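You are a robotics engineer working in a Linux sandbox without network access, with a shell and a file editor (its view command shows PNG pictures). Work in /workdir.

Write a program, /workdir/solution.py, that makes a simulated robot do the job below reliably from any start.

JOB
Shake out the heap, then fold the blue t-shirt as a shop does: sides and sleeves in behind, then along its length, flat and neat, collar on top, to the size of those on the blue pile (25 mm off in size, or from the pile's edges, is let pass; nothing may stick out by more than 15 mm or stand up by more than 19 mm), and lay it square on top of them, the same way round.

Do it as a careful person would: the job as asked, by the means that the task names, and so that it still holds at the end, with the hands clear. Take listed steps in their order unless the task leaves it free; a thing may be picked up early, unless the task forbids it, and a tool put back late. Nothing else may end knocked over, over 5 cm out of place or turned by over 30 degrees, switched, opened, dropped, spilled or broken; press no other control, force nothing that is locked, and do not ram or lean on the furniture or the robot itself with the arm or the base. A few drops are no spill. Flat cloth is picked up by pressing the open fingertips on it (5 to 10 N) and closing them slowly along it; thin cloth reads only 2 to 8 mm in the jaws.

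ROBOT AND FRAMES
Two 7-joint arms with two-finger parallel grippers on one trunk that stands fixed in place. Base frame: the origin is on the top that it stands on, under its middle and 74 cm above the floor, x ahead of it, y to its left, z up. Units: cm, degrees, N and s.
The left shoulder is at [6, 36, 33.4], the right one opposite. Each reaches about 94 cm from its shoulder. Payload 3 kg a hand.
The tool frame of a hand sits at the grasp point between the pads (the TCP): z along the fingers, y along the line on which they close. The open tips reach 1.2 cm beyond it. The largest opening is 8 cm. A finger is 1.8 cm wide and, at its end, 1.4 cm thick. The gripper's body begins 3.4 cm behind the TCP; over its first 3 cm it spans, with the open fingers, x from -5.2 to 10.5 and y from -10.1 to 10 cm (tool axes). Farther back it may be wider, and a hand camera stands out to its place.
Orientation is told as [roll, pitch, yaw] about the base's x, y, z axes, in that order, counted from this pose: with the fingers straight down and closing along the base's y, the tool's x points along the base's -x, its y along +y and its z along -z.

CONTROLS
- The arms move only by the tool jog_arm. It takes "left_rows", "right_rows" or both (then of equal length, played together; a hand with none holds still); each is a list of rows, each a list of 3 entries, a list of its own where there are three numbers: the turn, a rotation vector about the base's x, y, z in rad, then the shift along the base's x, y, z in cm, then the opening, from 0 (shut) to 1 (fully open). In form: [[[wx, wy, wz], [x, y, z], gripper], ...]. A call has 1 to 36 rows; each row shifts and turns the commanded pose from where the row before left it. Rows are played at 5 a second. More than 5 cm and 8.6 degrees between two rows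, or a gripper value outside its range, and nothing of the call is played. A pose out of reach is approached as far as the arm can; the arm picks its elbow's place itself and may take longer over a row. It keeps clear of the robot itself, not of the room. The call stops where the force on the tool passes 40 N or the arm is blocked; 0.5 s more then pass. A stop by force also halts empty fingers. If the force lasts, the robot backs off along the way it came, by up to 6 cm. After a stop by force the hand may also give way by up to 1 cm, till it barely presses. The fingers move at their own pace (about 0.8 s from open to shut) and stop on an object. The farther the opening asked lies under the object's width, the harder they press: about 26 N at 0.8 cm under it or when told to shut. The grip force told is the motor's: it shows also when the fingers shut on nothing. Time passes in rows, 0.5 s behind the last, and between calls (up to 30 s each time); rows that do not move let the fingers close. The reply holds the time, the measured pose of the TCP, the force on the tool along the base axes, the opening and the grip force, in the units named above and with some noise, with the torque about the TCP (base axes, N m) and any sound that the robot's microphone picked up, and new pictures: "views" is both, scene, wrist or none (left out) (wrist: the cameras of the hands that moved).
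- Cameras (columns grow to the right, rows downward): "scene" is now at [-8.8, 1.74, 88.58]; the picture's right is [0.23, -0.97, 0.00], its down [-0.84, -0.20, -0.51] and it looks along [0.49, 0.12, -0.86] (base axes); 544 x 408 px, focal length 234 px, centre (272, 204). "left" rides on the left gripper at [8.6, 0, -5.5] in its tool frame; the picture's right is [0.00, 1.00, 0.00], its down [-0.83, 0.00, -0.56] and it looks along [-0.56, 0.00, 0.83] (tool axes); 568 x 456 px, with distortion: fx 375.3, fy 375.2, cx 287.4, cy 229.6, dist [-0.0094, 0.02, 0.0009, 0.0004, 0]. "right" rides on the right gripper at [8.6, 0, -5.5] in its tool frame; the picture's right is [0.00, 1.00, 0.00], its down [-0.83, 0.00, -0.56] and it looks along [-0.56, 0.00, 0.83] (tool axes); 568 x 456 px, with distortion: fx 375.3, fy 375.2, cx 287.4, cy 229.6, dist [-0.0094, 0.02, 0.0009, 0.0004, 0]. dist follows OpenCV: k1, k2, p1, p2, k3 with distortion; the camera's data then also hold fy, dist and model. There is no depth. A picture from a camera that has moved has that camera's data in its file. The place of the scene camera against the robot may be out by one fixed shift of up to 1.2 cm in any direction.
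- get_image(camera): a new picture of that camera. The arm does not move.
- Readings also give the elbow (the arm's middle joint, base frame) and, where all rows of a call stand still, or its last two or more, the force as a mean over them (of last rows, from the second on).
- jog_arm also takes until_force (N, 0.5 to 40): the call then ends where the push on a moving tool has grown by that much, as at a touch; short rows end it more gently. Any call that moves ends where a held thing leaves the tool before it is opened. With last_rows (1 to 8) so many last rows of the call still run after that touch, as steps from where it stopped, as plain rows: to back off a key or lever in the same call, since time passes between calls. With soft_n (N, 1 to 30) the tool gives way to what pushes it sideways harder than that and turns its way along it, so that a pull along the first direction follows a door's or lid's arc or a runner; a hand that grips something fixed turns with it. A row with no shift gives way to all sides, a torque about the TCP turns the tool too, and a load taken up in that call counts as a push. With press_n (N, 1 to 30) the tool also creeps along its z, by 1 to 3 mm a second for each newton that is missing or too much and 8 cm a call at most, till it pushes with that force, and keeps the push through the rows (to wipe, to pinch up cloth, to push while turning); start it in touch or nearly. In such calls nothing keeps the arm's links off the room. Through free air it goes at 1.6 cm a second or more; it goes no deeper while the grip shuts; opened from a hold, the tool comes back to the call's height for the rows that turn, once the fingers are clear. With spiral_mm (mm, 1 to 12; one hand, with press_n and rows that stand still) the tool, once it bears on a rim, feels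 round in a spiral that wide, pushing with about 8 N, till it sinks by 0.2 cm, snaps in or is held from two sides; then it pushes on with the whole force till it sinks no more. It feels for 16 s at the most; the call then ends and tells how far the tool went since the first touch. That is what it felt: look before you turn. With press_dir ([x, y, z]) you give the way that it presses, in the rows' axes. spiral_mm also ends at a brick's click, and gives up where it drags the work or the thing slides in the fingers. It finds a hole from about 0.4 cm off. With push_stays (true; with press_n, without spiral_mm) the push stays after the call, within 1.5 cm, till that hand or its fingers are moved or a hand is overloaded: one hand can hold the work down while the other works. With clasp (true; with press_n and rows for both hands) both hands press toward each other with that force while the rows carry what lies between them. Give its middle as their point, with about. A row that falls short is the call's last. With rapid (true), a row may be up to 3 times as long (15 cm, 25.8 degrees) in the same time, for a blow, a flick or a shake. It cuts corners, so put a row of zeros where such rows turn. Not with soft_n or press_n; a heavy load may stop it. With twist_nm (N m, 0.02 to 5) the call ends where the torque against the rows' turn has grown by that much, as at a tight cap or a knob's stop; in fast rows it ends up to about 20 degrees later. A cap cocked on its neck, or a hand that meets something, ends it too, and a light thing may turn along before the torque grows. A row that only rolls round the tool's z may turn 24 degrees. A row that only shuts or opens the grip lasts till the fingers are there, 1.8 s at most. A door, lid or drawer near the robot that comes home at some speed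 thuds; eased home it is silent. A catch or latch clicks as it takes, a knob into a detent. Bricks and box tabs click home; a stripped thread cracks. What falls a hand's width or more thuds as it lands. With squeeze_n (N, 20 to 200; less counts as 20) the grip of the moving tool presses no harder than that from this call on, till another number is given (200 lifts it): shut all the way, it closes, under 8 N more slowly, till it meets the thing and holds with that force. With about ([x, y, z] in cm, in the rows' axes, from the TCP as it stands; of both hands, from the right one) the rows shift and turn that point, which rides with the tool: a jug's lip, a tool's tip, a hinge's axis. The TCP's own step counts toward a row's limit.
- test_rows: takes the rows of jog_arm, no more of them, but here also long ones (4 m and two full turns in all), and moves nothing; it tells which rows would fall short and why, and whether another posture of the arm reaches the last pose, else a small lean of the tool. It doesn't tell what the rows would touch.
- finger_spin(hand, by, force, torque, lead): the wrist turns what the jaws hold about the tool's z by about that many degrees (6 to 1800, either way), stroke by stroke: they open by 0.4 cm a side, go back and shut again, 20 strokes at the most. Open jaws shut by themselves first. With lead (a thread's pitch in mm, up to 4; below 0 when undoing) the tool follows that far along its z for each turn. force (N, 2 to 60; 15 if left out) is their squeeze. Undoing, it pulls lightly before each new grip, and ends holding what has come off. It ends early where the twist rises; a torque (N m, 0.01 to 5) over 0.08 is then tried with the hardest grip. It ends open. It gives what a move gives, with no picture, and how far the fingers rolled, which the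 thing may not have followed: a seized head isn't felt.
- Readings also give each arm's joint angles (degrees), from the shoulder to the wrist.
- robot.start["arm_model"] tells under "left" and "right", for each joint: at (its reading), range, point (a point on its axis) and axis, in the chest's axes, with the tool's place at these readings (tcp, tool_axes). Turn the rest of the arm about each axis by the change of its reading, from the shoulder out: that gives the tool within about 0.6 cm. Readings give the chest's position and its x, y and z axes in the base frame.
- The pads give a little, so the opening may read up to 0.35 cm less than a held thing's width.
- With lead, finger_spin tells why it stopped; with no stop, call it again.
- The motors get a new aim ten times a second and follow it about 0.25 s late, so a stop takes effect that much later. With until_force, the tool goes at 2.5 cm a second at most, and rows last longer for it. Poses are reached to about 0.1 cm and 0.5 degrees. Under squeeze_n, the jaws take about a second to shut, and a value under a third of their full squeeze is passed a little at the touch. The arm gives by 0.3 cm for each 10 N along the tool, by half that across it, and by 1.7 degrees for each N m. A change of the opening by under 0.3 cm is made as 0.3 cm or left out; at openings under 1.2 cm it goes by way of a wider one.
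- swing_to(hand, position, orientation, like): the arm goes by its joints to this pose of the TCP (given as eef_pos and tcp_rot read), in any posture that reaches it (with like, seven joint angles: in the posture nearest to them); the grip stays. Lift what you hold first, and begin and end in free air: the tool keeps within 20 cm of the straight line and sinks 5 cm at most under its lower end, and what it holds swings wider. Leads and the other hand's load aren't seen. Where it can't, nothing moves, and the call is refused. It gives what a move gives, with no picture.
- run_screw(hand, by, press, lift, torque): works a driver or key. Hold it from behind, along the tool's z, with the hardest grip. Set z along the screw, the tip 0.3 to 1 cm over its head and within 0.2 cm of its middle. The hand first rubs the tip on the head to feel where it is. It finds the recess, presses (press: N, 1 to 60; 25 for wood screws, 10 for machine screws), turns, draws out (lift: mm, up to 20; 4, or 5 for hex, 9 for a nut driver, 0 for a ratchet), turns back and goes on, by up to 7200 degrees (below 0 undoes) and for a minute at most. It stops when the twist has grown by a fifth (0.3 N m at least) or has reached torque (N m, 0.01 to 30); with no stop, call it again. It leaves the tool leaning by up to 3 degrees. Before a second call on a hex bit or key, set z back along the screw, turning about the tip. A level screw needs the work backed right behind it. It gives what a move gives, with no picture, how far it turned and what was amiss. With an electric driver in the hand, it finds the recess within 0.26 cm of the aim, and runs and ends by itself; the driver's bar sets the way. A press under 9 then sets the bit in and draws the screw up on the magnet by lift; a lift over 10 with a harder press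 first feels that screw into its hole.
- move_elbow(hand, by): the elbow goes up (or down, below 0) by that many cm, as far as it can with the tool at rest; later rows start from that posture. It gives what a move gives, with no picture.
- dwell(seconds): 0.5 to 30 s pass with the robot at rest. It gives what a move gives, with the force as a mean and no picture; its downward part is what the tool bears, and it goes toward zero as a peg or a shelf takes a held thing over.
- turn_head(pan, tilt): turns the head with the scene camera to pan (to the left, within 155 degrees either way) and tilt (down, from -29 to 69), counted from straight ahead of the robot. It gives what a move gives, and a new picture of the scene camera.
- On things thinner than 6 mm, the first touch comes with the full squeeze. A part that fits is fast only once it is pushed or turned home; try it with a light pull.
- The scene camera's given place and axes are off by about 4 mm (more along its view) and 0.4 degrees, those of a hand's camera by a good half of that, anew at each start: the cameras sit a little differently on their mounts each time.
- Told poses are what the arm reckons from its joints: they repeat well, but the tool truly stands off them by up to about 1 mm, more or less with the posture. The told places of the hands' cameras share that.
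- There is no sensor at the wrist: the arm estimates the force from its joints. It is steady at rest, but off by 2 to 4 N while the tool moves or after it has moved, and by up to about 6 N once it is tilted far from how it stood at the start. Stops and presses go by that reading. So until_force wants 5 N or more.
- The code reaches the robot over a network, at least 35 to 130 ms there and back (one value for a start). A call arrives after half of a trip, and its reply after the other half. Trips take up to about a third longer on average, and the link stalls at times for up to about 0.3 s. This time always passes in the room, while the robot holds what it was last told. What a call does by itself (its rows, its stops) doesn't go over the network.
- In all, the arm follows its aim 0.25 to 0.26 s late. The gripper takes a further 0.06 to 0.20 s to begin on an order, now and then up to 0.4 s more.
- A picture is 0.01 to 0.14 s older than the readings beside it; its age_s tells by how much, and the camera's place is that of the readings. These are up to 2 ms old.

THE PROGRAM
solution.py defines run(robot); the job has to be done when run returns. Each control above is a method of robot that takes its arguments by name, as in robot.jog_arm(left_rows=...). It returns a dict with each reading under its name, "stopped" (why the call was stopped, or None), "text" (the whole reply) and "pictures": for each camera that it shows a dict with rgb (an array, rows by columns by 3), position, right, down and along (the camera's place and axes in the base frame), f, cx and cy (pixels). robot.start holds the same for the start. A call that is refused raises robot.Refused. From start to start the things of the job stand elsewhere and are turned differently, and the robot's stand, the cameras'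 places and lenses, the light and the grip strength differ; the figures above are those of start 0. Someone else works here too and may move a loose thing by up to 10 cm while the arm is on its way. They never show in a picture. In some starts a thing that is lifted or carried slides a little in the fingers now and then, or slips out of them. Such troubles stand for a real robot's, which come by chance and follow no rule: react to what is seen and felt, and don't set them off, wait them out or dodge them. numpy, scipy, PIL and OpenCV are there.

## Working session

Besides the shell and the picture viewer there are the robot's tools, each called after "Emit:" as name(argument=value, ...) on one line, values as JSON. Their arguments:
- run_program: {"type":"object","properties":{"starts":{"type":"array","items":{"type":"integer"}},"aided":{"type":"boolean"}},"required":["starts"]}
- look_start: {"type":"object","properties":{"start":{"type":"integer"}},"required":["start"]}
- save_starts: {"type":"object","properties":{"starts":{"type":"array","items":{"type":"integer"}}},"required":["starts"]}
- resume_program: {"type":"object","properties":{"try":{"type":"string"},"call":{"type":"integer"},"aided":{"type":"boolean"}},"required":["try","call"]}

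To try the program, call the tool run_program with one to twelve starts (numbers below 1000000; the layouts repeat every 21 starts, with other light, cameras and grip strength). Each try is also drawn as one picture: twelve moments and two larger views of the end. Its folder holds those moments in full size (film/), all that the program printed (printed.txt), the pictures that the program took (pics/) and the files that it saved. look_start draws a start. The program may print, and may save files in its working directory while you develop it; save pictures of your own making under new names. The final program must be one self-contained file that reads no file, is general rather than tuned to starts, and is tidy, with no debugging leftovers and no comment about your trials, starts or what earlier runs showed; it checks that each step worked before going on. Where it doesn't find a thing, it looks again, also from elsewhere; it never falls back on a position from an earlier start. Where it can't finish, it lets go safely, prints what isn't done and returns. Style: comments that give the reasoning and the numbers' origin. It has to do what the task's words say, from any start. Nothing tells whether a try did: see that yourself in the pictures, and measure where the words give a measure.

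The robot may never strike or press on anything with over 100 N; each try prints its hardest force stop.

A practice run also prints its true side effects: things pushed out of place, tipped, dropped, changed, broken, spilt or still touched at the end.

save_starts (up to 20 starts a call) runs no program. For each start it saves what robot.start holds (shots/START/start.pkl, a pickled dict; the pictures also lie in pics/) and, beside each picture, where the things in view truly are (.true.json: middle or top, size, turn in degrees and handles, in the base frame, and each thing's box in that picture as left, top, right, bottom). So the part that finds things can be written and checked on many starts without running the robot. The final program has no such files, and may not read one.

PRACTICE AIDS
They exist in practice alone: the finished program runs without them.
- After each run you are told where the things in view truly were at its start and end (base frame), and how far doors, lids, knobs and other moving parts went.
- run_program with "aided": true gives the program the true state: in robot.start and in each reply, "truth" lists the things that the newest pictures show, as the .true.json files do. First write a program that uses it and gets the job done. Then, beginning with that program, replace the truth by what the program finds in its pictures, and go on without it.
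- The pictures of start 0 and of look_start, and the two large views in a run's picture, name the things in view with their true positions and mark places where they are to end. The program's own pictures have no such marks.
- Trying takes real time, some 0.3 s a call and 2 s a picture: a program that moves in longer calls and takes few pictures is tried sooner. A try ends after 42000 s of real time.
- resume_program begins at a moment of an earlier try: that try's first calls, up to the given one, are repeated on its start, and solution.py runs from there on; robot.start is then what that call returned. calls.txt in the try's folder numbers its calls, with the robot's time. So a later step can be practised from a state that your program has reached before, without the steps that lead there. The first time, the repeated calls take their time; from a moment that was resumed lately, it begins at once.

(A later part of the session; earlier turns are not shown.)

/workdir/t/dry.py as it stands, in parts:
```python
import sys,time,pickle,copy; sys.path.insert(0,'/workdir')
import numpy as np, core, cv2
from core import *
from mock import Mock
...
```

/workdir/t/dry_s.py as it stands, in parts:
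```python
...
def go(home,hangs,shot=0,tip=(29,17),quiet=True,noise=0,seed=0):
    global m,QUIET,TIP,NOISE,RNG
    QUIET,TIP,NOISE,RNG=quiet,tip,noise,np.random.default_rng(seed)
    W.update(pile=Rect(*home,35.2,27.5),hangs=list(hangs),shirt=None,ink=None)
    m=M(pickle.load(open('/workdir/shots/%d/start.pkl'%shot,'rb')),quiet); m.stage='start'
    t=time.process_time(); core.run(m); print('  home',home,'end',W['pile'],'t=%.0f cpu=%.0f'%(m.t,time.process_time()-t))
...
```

```bash
cd /workdir; ./mk src/shim.py; cat t/dry_s.py; cd t; timeout 300 python3 -c "from dry_s import *; go(((35.1,51.9),1.7),['diagonal','side'])" 2>&1 | cut -c1-200 | tail -30
```

```text
import sys,time,pickle,copy; sys.path.insert(0,'/workdir')
import numpy as np, cv2, solution as core
from solution import both,Rect,MAP,heading,HANDS
from mock import Mock
np.set_printoptions(precision=1,suppress=True,linewidth=200)
Rect.__repr__=lambda s:'Rect(%.1f %.1f a=%.1f %.1fx%.1f)'%(*s.centre,s.angle,s.length,s.width)
W={'shirt':None,'ink':None,'pile':None,'hangs':[]}
def disc(c,r): return np.linalg.norm(MAP-c,axis=2)<r
def box(r): return r.outside(MAP)<0
def spike(a,b,w=8):
    a,b=np.array(a,float),np.array(b,float); r=Rect(a,heading(b-a)); q=r.local(MAP); L=np.linalg.norm(b-a)
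    return (q[...,0]>0)&(np.abs(q[...,1])<w*(1-q[...,0]/L))
def fake(picture,points):
    p=W['pile']; cloth=box(p); ink=box(Rect(p.at(8,0),p.angle,13,15))
    if W['shirt'] is not None: cloth=cloth|W['shirt']
    if W['ink'] is not None: ink=ink|W['ink']
    return cloth,ink
core.cloth_and_ink=fake
def before(name,f):
    g=getattr(core,name)
    def w(bot,*a,**k):
        if not QUIET: print('==',name,a if name in('push','take_lowest','change_corner') else '')
        m.stage=name; f(bot,*a,**k); return g(bot,*a,**k)
    setattr(core,name,w)
def after(name,f):
    g=getattr(core,name)
    def w(bot,*a,**k):
        r=g(bot,*a,**k); f(bot,*a,**k); return r
    setattr(core,name,w)
def S(shirt,ink=None): W['shirt'],W['ink']=shirt,ink
before('pick_up',lambda b:S(disc((43,10),9)|spike((43,10),TIP)))
before('take_lowest',lambda b,h:S(spike((46,-25),(47,3)) if h=='right' else spike((46,10),(48,-20))))
before('change_corner',lambda b,h,t,d,y:S(disc((40,0),12)|spike((40,0),(17,10) if h=='right' and t[1]>0 else (24,-9) if h=='right' else (31,13) if t[1]>0 else (28,-14))))
before('hold_up',lambda b:W.update(now=W['hangs'].pop(0)))
before('lay_face_up',lambda b:0)
before('fold_sides',lambda b:S(box(Rect((38,-6),90,58,30)),box(Rect((30,-10),90,2.5,14))))
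before('see_strip',lambda b:S(box(Rect((40,-8),90,68,27)),box(Rect((40,-16),90,13,15))))
before('fold_length',lambda b,t:0)
before('see_packet',lambda b,t:S(box(Rect((40,-25.3),90,33.5,27))))
before('draw_onto_pile',lambda b,p:0)
before('check_stack',lambda b,p:S(None))
before('clear_pile',lambda b:0)
before('push',lambda b,g,f:0)
def pushed(b,g,f):
    p=b.pile; W['pile']=p.moved(p.centre+RNG.normal(0,NOISE,2),p.angle+RNG.normal(0,3*NOISE)); print('   push',f,'->',W['pile'])
after('push',pushed)
H={'diagonal':(18,[5,15,23,49,49,49,49,47,45,36],0),'sleeves':(15,[6,40,55,54,53,52,51,50,49,50],.04),'sleeves-':(15,[6,40,55,54,53,52,51,50,49,50],0),'side':(3,[40,41,43,46,47,49,52,67,64,54],.04),'side-':(3,[40,41,43,46,47,49,52,67,64,54],0),'other':(3,[60]*10,0),'left':(3,[54,64,67,52,49,47,46,43,41,40],0)}
def outline(bot):
    s,d,i=H[W['now']]; return np.full(101,s),np.interp(np.arange(101),np.arange(5,100,10),d),i
core.hanging_outline=outline
class M(Mock):
    def jog_arm(s,**k):
        import io,contextlib
        f=io.StringIO()
        with contextlib.redirect_stdout(f): r=Mock.jog_arm(s,**k)
        for l in f.getvalue().splitlines(): print(s.stage if QUIET else '',l)
        return r
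def go(home,hangs,shot=0,tip=(29,17),quiet=True,noise=0,seed=0):
    global m,QUIET,TIP,NOISE,RNG
    QUIET,TIP,NOISE,RNG=quiet,tip,noise,np.random.default_rng(seed)
    W.update(pile=Rect(*home,35.2,27.5),hangs=list(hangs),shirt=None,ink=None)
    m=M(pickle.load(open('/workdir/shots/%d/start.pkl'%shot,'rb')),quiet); m.stage='start'
    t=time.process_time(); core.run(m); print('  home',home,'end',W['pile'],'t=%.0f cpu=%.0f'%(m.t,time.process_time()-t))
if __name__=='__main__':
    go(((35.1,51.9),1.7),['diagonal','side'],quiet=False)
    from dry_s import *; go(((35.1,51.9),1.7),['diagonal','side'])
                         ~~^^^^^^^^^^^^^^^^^^^^^^^^^^^^^^^^^^^^^^^
  File "/workdir/t/dry_s.py", line 63, in go
    t=time.process_time(); core.run(m); print('  home',home,'end',W['pile'],'t=%.0f cpu=%.0f'%(m.t,time.process_time()-t))
                           ~~~~~~~~^^^
  File "/workdir/solution.py", line 1137, in run
    try: _run(robot)
         ~~~~^^^^^^^
  File "/workdir/solution.py", line 1056, in run
    fold_and_stack(bot)
    ~~~~~~~~~~~~~~^^^^^
  File "/workdir/solution.py", line 1038, in fold_and_stack
    shake_out(bot)
    ~~~~~~~~~^^^^^
  File "/workdir/solution.py", line 822, in shake_out
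    hold, depth = hold_up(bot)
                  ~~~~~~~^^^^^
  File "/workdir/t/dry_s.py", line 23, in w
    m.stage=name; f(bot,*a,**k); return g(bot,*a,**k)
                                        ~^^^^^^^^^^^^
  File "/workdir/solution.py", line 1109, in g
    r = f(b, *a, **k)
  File "/workdir/solution.py", line 770, in hold_up
    depth, ink = hanging_outline(bot)
    ^^^^^^^^^^
ValueError: too many values to unpack (expected 2)
  2 t=3 find_pile Rect(35.1 51.9 a=1.7 35.2x27.5) 
  7 t=14 pinch  [('right', array([31.5, 15.7,  1.4]), 0.4, 0.0)]
 12 t=28 pinch  [('left', array([46.9, -0.9,  1.3]), 0.4, 0.0)]
 14 t=36 widen 76.9 
```

```bash
cd /workdir/t; sed 's/import numpy as np, core, cv2/import numpy as np, cv2, solution as core/; s/from core import \*/from solution import both,Rect,MAP,heading,HANDS/' dry.py > dry_s.py; cat > d9.py <<'EOF'
from dry import *
import sys
i=int(sys.argv[1])
go(((33.4,56.4),-5.6),['other','short','tangled','mirrored','sleeves','diagonal','side'],shot=i,tip=[(29,17),(53,3),(50,25),(40,-8)][i%4],quiet=False)
EOF
python3 d9.py 9 2>&1 | cut -c1-120 | sed -n '24,70p'; echo; python3 d9.py 4 2>&1 | cut -c1-120 | grep -B12 -A3 "no room" | head -60
```

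```text
    t=32 left [47. 18. 60.] q [  8 -13   3  94  23 105 -74] min x 6 min y 28 q4 95 
    t=32 right [ 47. -25.  70.] q [  3  -7   0  72  25 120 -76] min x 7 min y -36 q4 89 
    t=33 left [47. 18. 60.] q [  9 -13   3  94  23 105 -74] min x 4 min y 27 q4 115 
    t=33 right [ 47. -25.  70.] q [  3  -7   0  72  25 120 -76] min x 4 min y -36 q4 101 
== change_corner ('right', -0.6, np.float64(60.0))
    t=35 left [50. 17. 36.] q [  9  -7   8 121  15  78 -78] min x -0 min y 23 q4 121 
    t=35 right [ 50. -24.  36.] q [  4  -9   7 123  14  79 -84] min x -2 min y -36 q4 123 
    t=39 right [ 36. -13.  32.] q [ 12 -14  24 132   5  85 -48] min x 5 min y -35 q4 132 
    t=40 right [27. -7.  8.] q [ 10   4  42 163 -10  16  35] min x 3 min y -33 q4 163 
    t=42 right [27. -7.  1.] q [ 33  21  10 156 -52   4  68] min x 17 min y -28 q4 161 
== hold_up 
    t=45 left [47. 24. 60.] q [  5 -14   0  95  22 108 -79] min x 6 min y 24 q4 119 
    t=45 right [ 47. -24.  60.] q [ -7 -14  10  95  24 109 -82] min x -6 min y -35 q4 162 
    t=48 left [47. 34. 60.] q [  1 -14  -7  94  18 113 -90] min x 6 min y 33 q4 95 
    t=48 right [ 47. -34.  60.] q [-11 -14   3  93  20 114 -93] min x 6 min y -41 q4 95 
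    t=53 left [47. 32. 60.] q [  2 -14  -6  94  19 112 -89] min x 6 min y 37 q4 94 
    t=53 right [ 47. -33.  60.] q [-11 -14   4  94  21 113 -91] min x 6 min y -40 q4 94 
    t=54 left [47. 32. 60.] q [  2 -14  -6  94  19 112 -89] min x 4 min y 37 q4 115 
    t=54 right [ 47. -33.  60.] q [-10 -14   4  94  21 113 -91] min x 4 min y -40 q4 115 
== change_corner ('left', 0.6, np.float64(26.0))
    t=56 left [50. 31.  6.] q [   3   20    1  137   17   39 -101] min x -1 min y 34 q4 150 
    t=56 right [ 50. -32.   6.] q [ -9  20  11 137  11  38 -97] min x -1 min y -39 q4 150 
    t=60 left [36. 13. 32.] q [ 20 -13  17 132   4  85 -46] min x 6 min y 12 q4 142 
    t=61 left [33. 10.  8.] q [ 19   5  23 161  -8  14  -3] min x 5 min y 13 q4 161 
    t=62 left [33. 10.  1.] q [ 33  21   4 156 -31   3  15] min x 18 min y 18 q4 160 
== hold_up 
    t=66 left [47. 22. 60.] q [ -7 -14  11  95  25 109 -80] min x -3 min y 17 q4 161 
    t=66 right [ 47. -22.  60.] q [ -8 -14  13  95  25 109 -80] min x 5 min y -36 q4 139 
    t=69 left [47. 34. 60.] q [-12 -14   3  93  20 114 -93] min x 6 min y 31 q4 95 
    t=69 right [ 47. -34.  60.] q [-13 -14   4  93  21 114 -93] min x 6 min y -41 q4 95 
    t=74 left [47. 32. 60.] q [-11 -14   4  94  21 114 -91] min x 6 min y 35 q4 94 
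    t=74 right [ 47. -32.  60.] q [-12 -14   5  94  21 114 -91] min x 7 min y -40 q4 94 
    t=75 left [47. 32. 60.] q [-11 -14   4  94  21 114 -91] min x 4 min y 35 q4 115 
    t=75 right [ 47. -32.  60.] q [-12 -14   5  94  21 114 -91] min x 4 min y -40 q4 115 
    t=77 left [47. 32. 60.] q [-11 -14   4  94  21 114 -91] min x 6 min y 35 q4 94 
== take_lowest ('right',)
    t=78 left [47. 33. 36.] q [-11 -26  14 140   7  65 -91] min x -0 min y 33 q4 140 
    t=78 right [46. 10. 80.] q [  2  -8  34  81  53  58 -61] min x 5 min y -36 q4 95 
    t=80 right [46. 10. 80.] q [  2  -8  34  81  53  58 -61] min x 4 min y -32 q4 102 
    t=82 left [46. 18. 30.] q [ -7 -17  33 139   0  60 -66] min x -0 min y 18 q4 141 
    t=82 right [ 46. -38.  40.] q [ -17  -21    9  129   11   84 -102] min x -0 min y -40 q4 129 
    t=86 left [47. -1.  8.] q [  5  30  35 125 -32  33 -29] min x 9 min y 7 q4 139 
    t=87 left [47. -1.  1.] q [ 11  40  27 122 -39  27 -24] min x 29 min y 7 q4 124 
== hold_up 
    t=91 left [47. 25. 60.] q [-36 -17  31  94  30 113 -88] min x 2 min y 10 q4 137 
    t=91 right [ 47. -25.  60.] q [-12 -15  13  95  25 110 -84] min x 2 min y -39 q4 126 
    t=93 left [47. 38. 60.] q [ -41  -13   23   91   22  118 -102] min x 6 min y 31 q4 94 

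    t=100 right [ 47. -37.  60.] q [-20 -13   7  92  20 116 -97] min x 5 min y -43 q4 113 
== change_corner ('right', -0.6, np.float64(43.0))
    t=103 left [50. 36. 19.] q [-43   3  40 136   8  57 -98] min x -4 min y 24 q4 140 
    t=103 right [ 50. -36.  19.] q [ -19    3   16  136   10   57 -100] min x -6 min y -43 q4 140 
    t=106 right [ 36. -13.  32.] q [ -5 -17  40 132   9  86 -51] min x 3 min y -38 q4 138 
    t=108 right [27. -7.  8.] q [-11   7  60 162 -22  18  44] min x 1 min y -31 q4 162 
    t=109 right [27. -7.  1.] q [ 18  24  21 154 -66   9  78] min x 19 min y -30 q4 160 
== hold_up 
    t=113 left [50. 35. 23.] q [ -44   -3   41  135   14   63 -101] min x 13 min y 35 q4 135 
    t=113 right [29. -9.  7.] q [-13  12  54 162 -30  15  37] min x 18 min y -32 q4 162 
    t=114 left [49. 34. 27.] q [ -43   -9   41  133   18   70 -102] min x 11 min y 33 q4 133 
    t=114 right [ 31. -11.  13.] q [-73  16 110 162 -23  29  20] min x 15 min y -39 q4 162 
Taking hold again: there is no room for the arm
== hold_up 
Taking hold again: there is no room for the arm
    t=115 left [49. 34. 20.] q [ -44    0   43  138   14   58 -100] min x 12 min y 34 q4 138 
    t=115 right [ 31. -11.  13.] q [-73  16 111 162 -23  29  21] min x 15 min y -39 q4 162 
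    t=116 left [49. 34. 20.] q [ -44    0   43  138   14   58 -100] min x 14 min y 36 q4 138 
```

```bash
cd /workdir; cat mk; wc -l src/*.py; cat src/a_robot.py
```

```text
#!/bin/bash
cd /workdir; cat src/a_robot.py src/b_see.py src/c_pile.py src/d_cloth.py > core.py; cat core.py "$@" > solution.py
  373 src/a_robot.py
  112 src/b_see.py
  169 src/c_pile.py
  415 src/d_cloth.py
   69 src/shim.py
 1138 total
"""Shake out a t-shirt, fold it as a shop does and lay it on the pile.

1. Shake out: the hands pass the shirt from corner to corner, shaking it each time, till they
   hold it by one side (sleeve in the right hand, hem in the left) with the print toward the robot.
2. Sides in: it is laid face up, lifted by the line on which that side folds, and laid again in
   an S, which puts both sides and sleeves behind. That leaves a strip across the table.
3. Along its length: the strip is lifted by its middle and the hem half drawn under the collar half.
4. Onto the pile: a folded shirt keeps its shape only while two hands draw it over a surface, and
   the right hand cannot do that where the pile stands. So the pile is slid on its board to the
   shirt, the shirt is drawn up onto it, and the pile is slid back to its place.
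Each step is checked in a picture; a poor result is shaken out and folded again.

Units are cm, degrees and N, in the base frame.
"""
import cv2
import numpy as np
from scipy import ndimage as ndi
from scipy.spatial.transform import Rotation

HANDS = ('left', 'right')
SIDE = {'left': 1, 'right': -1}
OTHER = {'left': 'right', 'right': 'left'}
FAST = dict(rapid=True, step=9, turn=16)  # for empty hands: about 60 % of the longest rapid row


class Failed(Exception):
    """A step did not leave what the next one needs."""


def both(f):
    return {h: f(h) for h in HANDS}


# ---------------------------------------------------------------- geometry

DOWN = np.diag([-1., 1., -1.])  # the tool's axes at roll, pitch and yaw 0


def unit(angle):
    return np.array([np.cos(np.radians(angle)), np.sin(np.radians(angle))])


def heading(d):
    return np.degrees(np.arctan2(d[1], d[0]))


def nearest_angle(angle, wanted, period):
    return (angle - wanted + period / 2) % period - period / 2 + wanted


def rotation(vector):
    return cv2.Rodrigues(np.asarray(vector, float))[0]


def rotation_vector(R):
    return cv2.Rodrigues(R)[0].ravel()


def tool(yaw, lean_x=0, lean_y=0):
    """Tool axes: fingers down and turned by yaw, then leant so that they point toward +x and +y."""
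    return rotation(np.radians([lean_y, -lean_x, 0])) @ rotation([0, 0, np.radians(yaw)]) @ DOWN


def tool_angles(R):
    """The arguments of tool() that give R."""
    lean = unit(heading(R[:, 2])) * np.degrees(np.arccos(np.clip(-R[2, 2], -1, 1)))
    return np.r_[-heading((tool(0, *lean).T @ R)[:, 0]), lean]


def across(hand, lean_x=0, lean_in=0):
    """Fingers that close along x, across an edge stretched between the hands; camera outward."""
    return tool(-SIDE[hand] * 90, lean_x, -SIDE[hand] * lean_in)


class Rect:
    """A rectangle on the table. u runs from its collar end to its other end, v to the left of u."""

    def __init__(self, centre, angle, length=0.0, width=0.0):
        self.centre, self.angle = np.array(centre, float), angle
        self.length, self.width = length, width
        self.u, self.v = unit(angle), unit(angle + 90)

    @staticmethod
    def around(points, angle):
        """The smallest one round the points, with u within 45 degrees of that angle."""
        axes = Rect((0, 0), nearest_angle(cv2.minAreaRect(points.astype(np.float32))[2], angle, 90))
        q = axes.local(points)
        return Rect(axes.at(*(q.min(0) + q.max(0)) / 2), axes.angle, *np.ptp(q, axis=0))

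    def at(self, along, aside):
        return self.centre + self.u * along + self.v * aside

    def local(self, points):
        return (points - self.centre) @ np.c_[self.u, self.v]

    def outside(self, points):
        """How far each point lies beyond the edges (below 0: inside)."""
        return (np.abs(self.local(points)) - [self.length / 2, self.width / 2]).max(-1)

    def moved(self, centre, angle):
        return Rect(centre, angle, self.length, self.width)


# ---------------------------------------------------------------- the arms

class Arm:
    """An arm's kinematics. The robot does not keep its elbows off the walls, so each path is
    followed on this model before it is played."""

    UPPER, FORE = 32.7, 39.3  # shoulder to elbow and elbow to wrist, as arm_model has them
    HAND, OFFSET = 21.0, 8.8  # the wrist lies this far behind the TCP and beside the tool's axis

    def __init__(self, start, hand):
        model, chest = start['arm_model'][hand], np.array(start['chest position'])
        self.side = SIDE[hand]
        self.at, self.range = np.array(model['at']), np.array(model['range'])
        self.points = np.array(model['point']) + chest
        self.axes = np.array(model['axis']) / np.linalg.norm(model['axis'], axis=1)[:, None]
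        self.tcp, self.tool = np.array(model['tcp']) + chest, np.array(model['tool_axes']).T
        self.shoulder = self.points[1]

    def forward(self, q):
        """TCP, tool axes, and the joints' points and axes at these joint angles."""
        R, t, points, axes = np.eye(3), np.zeros(3), np.empty((7, 3)), np.empty((7, 3))
        for i, angle in enumerate(np.radians(q - self.at)):
            points[i], axes[i] = R @ self.points[i] + t, R @ self.axes[i]
            turn = rotation(axes[i] * angle)
            R, t = turn @ R, turn @ (t - points[i]) + points[i]
        return R @ self.tcp + t, R @ self.tool, points, axes

    def step(self, q, p, R, swivel=0.0):
        """A damped least-squares step toward a pose, swinging the elbow by swivel on the way.
        Gives the new angles, and the joints' points and the pose's error before the step."""
        tcp, axes_now, points, axes = self.forward(q)
        error = np.r_[(p - tcp) / 100, 0.3 * rotation_vector(R @ axes_now.T)]  # 1 rad counts as 0.3 m
        r = (tcp - points) / 100
        speed = axes[:, [1, 2, 0]] * r[:, [2, 0, 1]] - axes[:, [2, 0, 1]] * r[:, [1, 2, 0]]
        J = np.vstack([speed.T, 0.3 * axes.T])
        d = J.T @ np.linalg.solve(J @ J.T + (1e-4 + error @ error / 2) * np.eye(6), error)
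        if swivel:
            free = np.linalg.svd(J)[2][-1]
            elbow = np.cross(axes[:3], points[3] - points[:3]).T @ free[:3]
            sense = np.sign(elbow @ np.cross(points[4] - points[0], points[3] - points[0]))
            d += free * np.radians(swivel) * sense
        d *= min(1, 0.3 / (np.abs(d).max() + 1e-9))
        return np.clip(q + np.degrees(d), *self.range.T), points, 100 * np.linalg.norm(error)

    @staticmethod
    def swivel(points):
        """The elbow's angle from the top of its circle round the line from shoulder to wrist."""
        line = (points[4] - points[0]) / np.linalg.norm(points[4] - points[0])
        level, elbow = np.cross([0, 0, 1], line), points[3] - points[0]
        return np.degrees(np.arctan2(elbow @ level, elbow @ np.cross(line, level)))

    def room(self, q, points, walls_only=False):
        """What is left, in cm, before the elbow or wrist meets the wall behind, the wall on the
        right or the head's post (the links' thickness is allowed for); also, scaled to match,
        before a joint's limit or a low elbow."""
        elbow = points[3]
        walls = min(elbow[0] + 11, elbow[1] + 40, points[4:, 1].min() + 46, np.hypot(*elbow[:2]) - 18)
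        if walls_only:
            return walls
        joints = np.minimum(q - self.range[:, 0], self.range[:, 1] - q).min()
        return min(walls, (joints - 2) / 2, (60 - abs(self.swivel(points))) / 5)

    def follow(self, q, poses, walls_only=False):
        """How many of the poses the arm passes with room to spare, and the least room on the way."""
        least = 99
        needed = min(-2 if walls_only else 0, self.room(q, self.forward(q)[2], walls_only) - 0.3)
        for n, (p, R, _) in enumerate(poses):
            for _ in range(4):
                q, points, error = self.step(q, p, R)
            room = self.room(q, points, walls_only)
            if room < needed or (error > 1.5 and not walls_only):
                return n, least
            least = min(least, room)
        return len(poses), least

    def rise(self, reach):
        """The upper arm's angle over the level (rad), elbow up, with the wrist at shoulder + reach."""
        d = np.linalg.norm(reach, axis=-1)
        cosine = (self.UPPER ** 2 + d * d - self.FORE ** 2) / (2 * self.UPPER * d)
        return np.arcsin(reach[..., 2] / d) + np.arccos(np.clip(cosine, -1, 1))

    def postures(self, q):
        """Other joint angles for the same pose: elbow up, then swung ever farther to each side."""
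        p, R, points, _ = self.forward(q)
        reach = points[4] - points[0]
        upright = q
        for roll in (0, 60, -60):
            # The elbow sits 14.6 degrees off the upper arm's axis.
            k = [-self.side * heading(reach), 90 - 14.6 - np.degrees(self.rise(reach)), 0, q[3], 0, 60, q[6] + roll]
            k = np.clip(k, *self.range.T)
            for _ in range(25):
                k, _, error = self.step(k, p, R)
            if error < 0.05:
                upright = k
                break
        for steps in (0, 2, -2, 4, -4, 6, -6):
            k = upright
            for swivel in [8 * np.sign(steps)] * abs(steps) + [0] * 3:
                k = self.step(k, p, R, swivel)[0]
            yield k

    def eased(self, p, R, axis=None):
        """R, leant (about axis, or toward the shoulder) by the least that keeps the wrist 27 to
        67 cm from the shoulder, where the arm is neither folded up nor stretched out, and the
        elbow off the walls."""
        level = np.r_[unit(heading(p - self.shoulder) - 90), 0]
        axis = level if axis is None else axis
        leans, z = np.radians(np.arange(-70, 71, 2.0))[:, None], R[:, 2]
        z = z * np.cos(leans) + np.cross(axis, z) * np.sin(leans) + axis * (axis @ z) * (1 - np.cos(leans))
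        beside = np.cross(level, z)
        beside /= np.linalg.norm(beside, axis=1)[:, None]
        reach = p - self.HAND * z - self.OFFSET * beside - self.shoulder
        d = np.linalg.norm(reach, axis=1)
        outward = reach[:, :2] / np.linalg.norm(reach[:, :2], axis=1)[:, None]
        elbow = self.shoulder[:2] + self.UPPER * np.cos(self.rise(reach))[:, None] * outward
        lack = np.maximum.reduce([d - 67, 27 - d, -8 - elbow[:, 0], -41 - elbow[:, 1], 0 * d])
        return rotation(axis * leans[np.argmin(lack + 0.5 * np.abs(leans[:, 0])), 0]) @ R

    def wound(self, p, yaw):
        """That yaw, give or take full turns, as the last joint's range allows it at p. The range's
        middle is 45 degrees off the line from the shoulder."""
        return nearest_angle(yaw, heading(p - self.shoulder) - 45 * self.side, 360)


class Bot:
    """The robot, moved along waypoints (position, tool axes, opening; None keeps what is),
    and what it knows of the job."""

    def __init__(self, robot):
        self.robot, self.state = robot, robot.start
        self.arm = both(lambda h: Arm(robot.start, h))
        self.grip = both(lambda h: 1.0)
        self.pile = None  # where the pile is
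        self.home = None  # where it belongs, while it is away from there
        self.flaws = None  # on the last attempt: what is amiss, in place of starting over

    def call(self, name, **arguments):
        try:
            self.state = getattr(self.robot, name)(**arguments)
        except self.robot.Refused as why:
            raise Failed(f'{name} was refused: {why}')
        return self.state

    def pos(self, hand):
        return np.array(self.state[hand + '_eef_pos'], float)

    def rot(self, hand):
        return Rotation.from_euler('xyz', self.state[hand + '_tcp_rot'], degrees=True).as_matrix() @ DOWN

    def joints(self, hand):
        return np.array(self.state[hand + '_joint angles'], float)

    def holds(self, hand):
        """Cloth reads 2 mm or more in the jaws, nothing reads about 0."""
        return self.grip[hand] == 0 and self.state[hand + '_opening'] > 0.12

    def check_hold(self, hands=HANDS):
        for h in hands:
            if not self.holds(h):
                raise Failed(f'the {h} hand has no cloth')

    def require(self, ok, flaw):
        if not ok and self.flaws is None:
            raise Failed(flaw)
        if not ok:
            self.flaws.append(flaw)

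    def path(self, ways, step=4.8, turn=8.4, ease=True):
        """The waypoints cut into rows' poses, equally many for each hand. With ease, the tool
        may lean where the arm needs it."""
        poses = {h: [] for h in ways}
        now = {h: (self.pos(h), self.rot(h), self.grip[h]) for h in ways}
        for waypoints in zip(*ways.values()):
            goal, angles, swing, rows = {}, {}, {}, 1
            for h, waypoint in zip(ways, waypoints):
                arm = self.arm[h]
                p, R, grip = (old if new is None else new for new, old in zip(waypoint, now[h]))
                p = np.array(p, float)
                R = arm.eased(p, R) if ease and waypoint[1] is not None else R
                goal[h], angles[h] = (p, R, grip), tool_angles(now[h][1])
                swing[h] = tool_angles(R) - angles[h]
                swing[h][0] = nearest_angle(swing[h][0], 0, 360)
                if abs(swing[h][0]) > 90:  # a big turn goes the way round that the wrist can
                    swing[h][0] = arm.wound(p, angles[h][0] + swing[h][0]) - arm.wound(now[h][0], angles[h][0])
                rows = max(rows, np.linalg.norm(p - now[h][0]) / step, 1.04 * np.linalg.norm(swing[h]) / turn)
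            for t in np.linspace(0, 1, int(np.ceil(rows)) + 1)[1:]:
                for h in ways:
                    p, R = now[h][0] + (goal[h][0] - now[h][0]) * t, tool(*(angles[h] + swing[h] * t))
                    poses[h].append((p, self.arm[h].eased(p, R) if ease and t < 1 else R, goal[h][2]))
            now = goal
        return poses

    def posture(self, hand, poses, spare=0):
        """Give the arm the posture in which it gets farthest along the poses, and tell how many
        of them to play next. The posture is changed only well above the table."""
        arm, q = self.arm[hand], self.joints(hand)
        n, room = arm.follow(q, poses)
        high, empty = self.pos(hand)[2] > 12, self.grip[hand] > 0
        twisted = empty and (abs(q[2]) > 45 or abs(arm.swivel(arm.forward(q)[2])) > 30)
        if high and (n < len(poses) or twisted or (spare and room < spare)):
            best, score = q, n + min(room, 3) / 10 - 0.5 * twisted
            for k in arm.postures(q):
                strays = np.linalg.norm(arm.forward((q + k) / 2)[0] - self.pos(hand))
                if arm.room(k, arm.forward(k)[2]) < 0 or (strays > 4 and not empty):
                    continue
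                passed, room = arm.follow(k, poses)
                if passed + min(room, 3) / 10 > score + 0.05 and (passed == len(poses) or n < 4):
                    best, score = k, passed + min(room, 3) / 10
                if score >= len(poses) + 0.25:
                    break
            if best is not q and self.swing(hand, self.state, best):
                n = arm.follow(self.joints(hand), poses)[0]
        if n < len(poses) and (n < 4 or not high):  # the robot copes with its own limits
            n = arm.follow(self.joints(hand), poses, walls_only=True)[0]
        return n if n == len(poses) else max(n - 1, min(n, 1))

    def swing(self, hand, readings, joints):
        try:
            self.call('swing_to', hand=hand, position=list(readings[hand + '_eef_pos']),
                      orientation=list(readings[hand + '_tcp_rot']), like=[float(a) for a in joints])
        except Failed:
            return False
        return True

    def prepare(self, ease=True, **ways):
        """Choose the postures now for a path on which they cannot be changed."""
        for hand, poses in self.path(ways, ease=ease).items():
            self.posture(hand, poses, spare=1.0)

    def move(self, left=None, right=None, step=4.8, turn=8.4, ease=True, views='none', touch=False,
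             exact=True, **options):
        """Go along the waypoints, by at most step and turn a row. Tells whether the move was
        stopped, which is a failure unless a touch was expected."""
        ways = {h: w if isinstance(w, list) else [w] for h, w in zip(HANDS, (left, right)) if w is not None}
        poses = self.path(ways, step, turn, ease)
        goal = {h: poses[h][-1][0] for h in ways}
        longest = np.array([0.149, 4.99]) * (3 if options.get('rapid') else 1)  # a row's limits
        while True:
            n = min(36, *(self.posture(h, poses[h]) for h in ways))
            if n == 0:
                raise Failed('there is no room for the arm')
            rows = {h + '_rows': [] for h in ways}
            for h in ways:
                p, R = self.pos(h), self.rot(h)
                for to_p, to_R, self.grip[h] in poses[h][:n]:
                    w, d = (v * min(1, most / (np.linalg.norm(v) + 1e-9))
                            for v, most in zip((rotation_vector(to_R @ R.T), to_p - p), longest))
                    rows[h + '_rows'].append([w.tolist(), d.tolist(), float(self.grip[h])])
                    p, R = p + d, rotation(w) @ R
                poses[h] = poses[h][n:]
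            done = not any(poses.values())
            stopped = self.call('jog_arm', views=views if done or touch else 'none', **rows, **options)['stopped']
            if stopped and touch:
                return True
            if stopped:
                self.check_hold([h for h in ways if self.grip[h] == 0])
                raise Failed(stopped)
            if done:
                break
        if exact and any(np.linalg.norm(self.pos(h) - goal[h]) > 3 for h in ways):
            raise Failed('a hand did not get where it was sent')
        return False

    def jog(self, hands, shifts, **options):
        """The same plain rows for each of these hands, with the fingers shut."""
        self.grip.update({h: 0.0 for h in hands})
        rows = [[[0, 0, 0], [0, 0, z], 0] for z in shifts]
        return self.call('jog_arm', **{h + '_rows': rows for h in hands}, **options)
```

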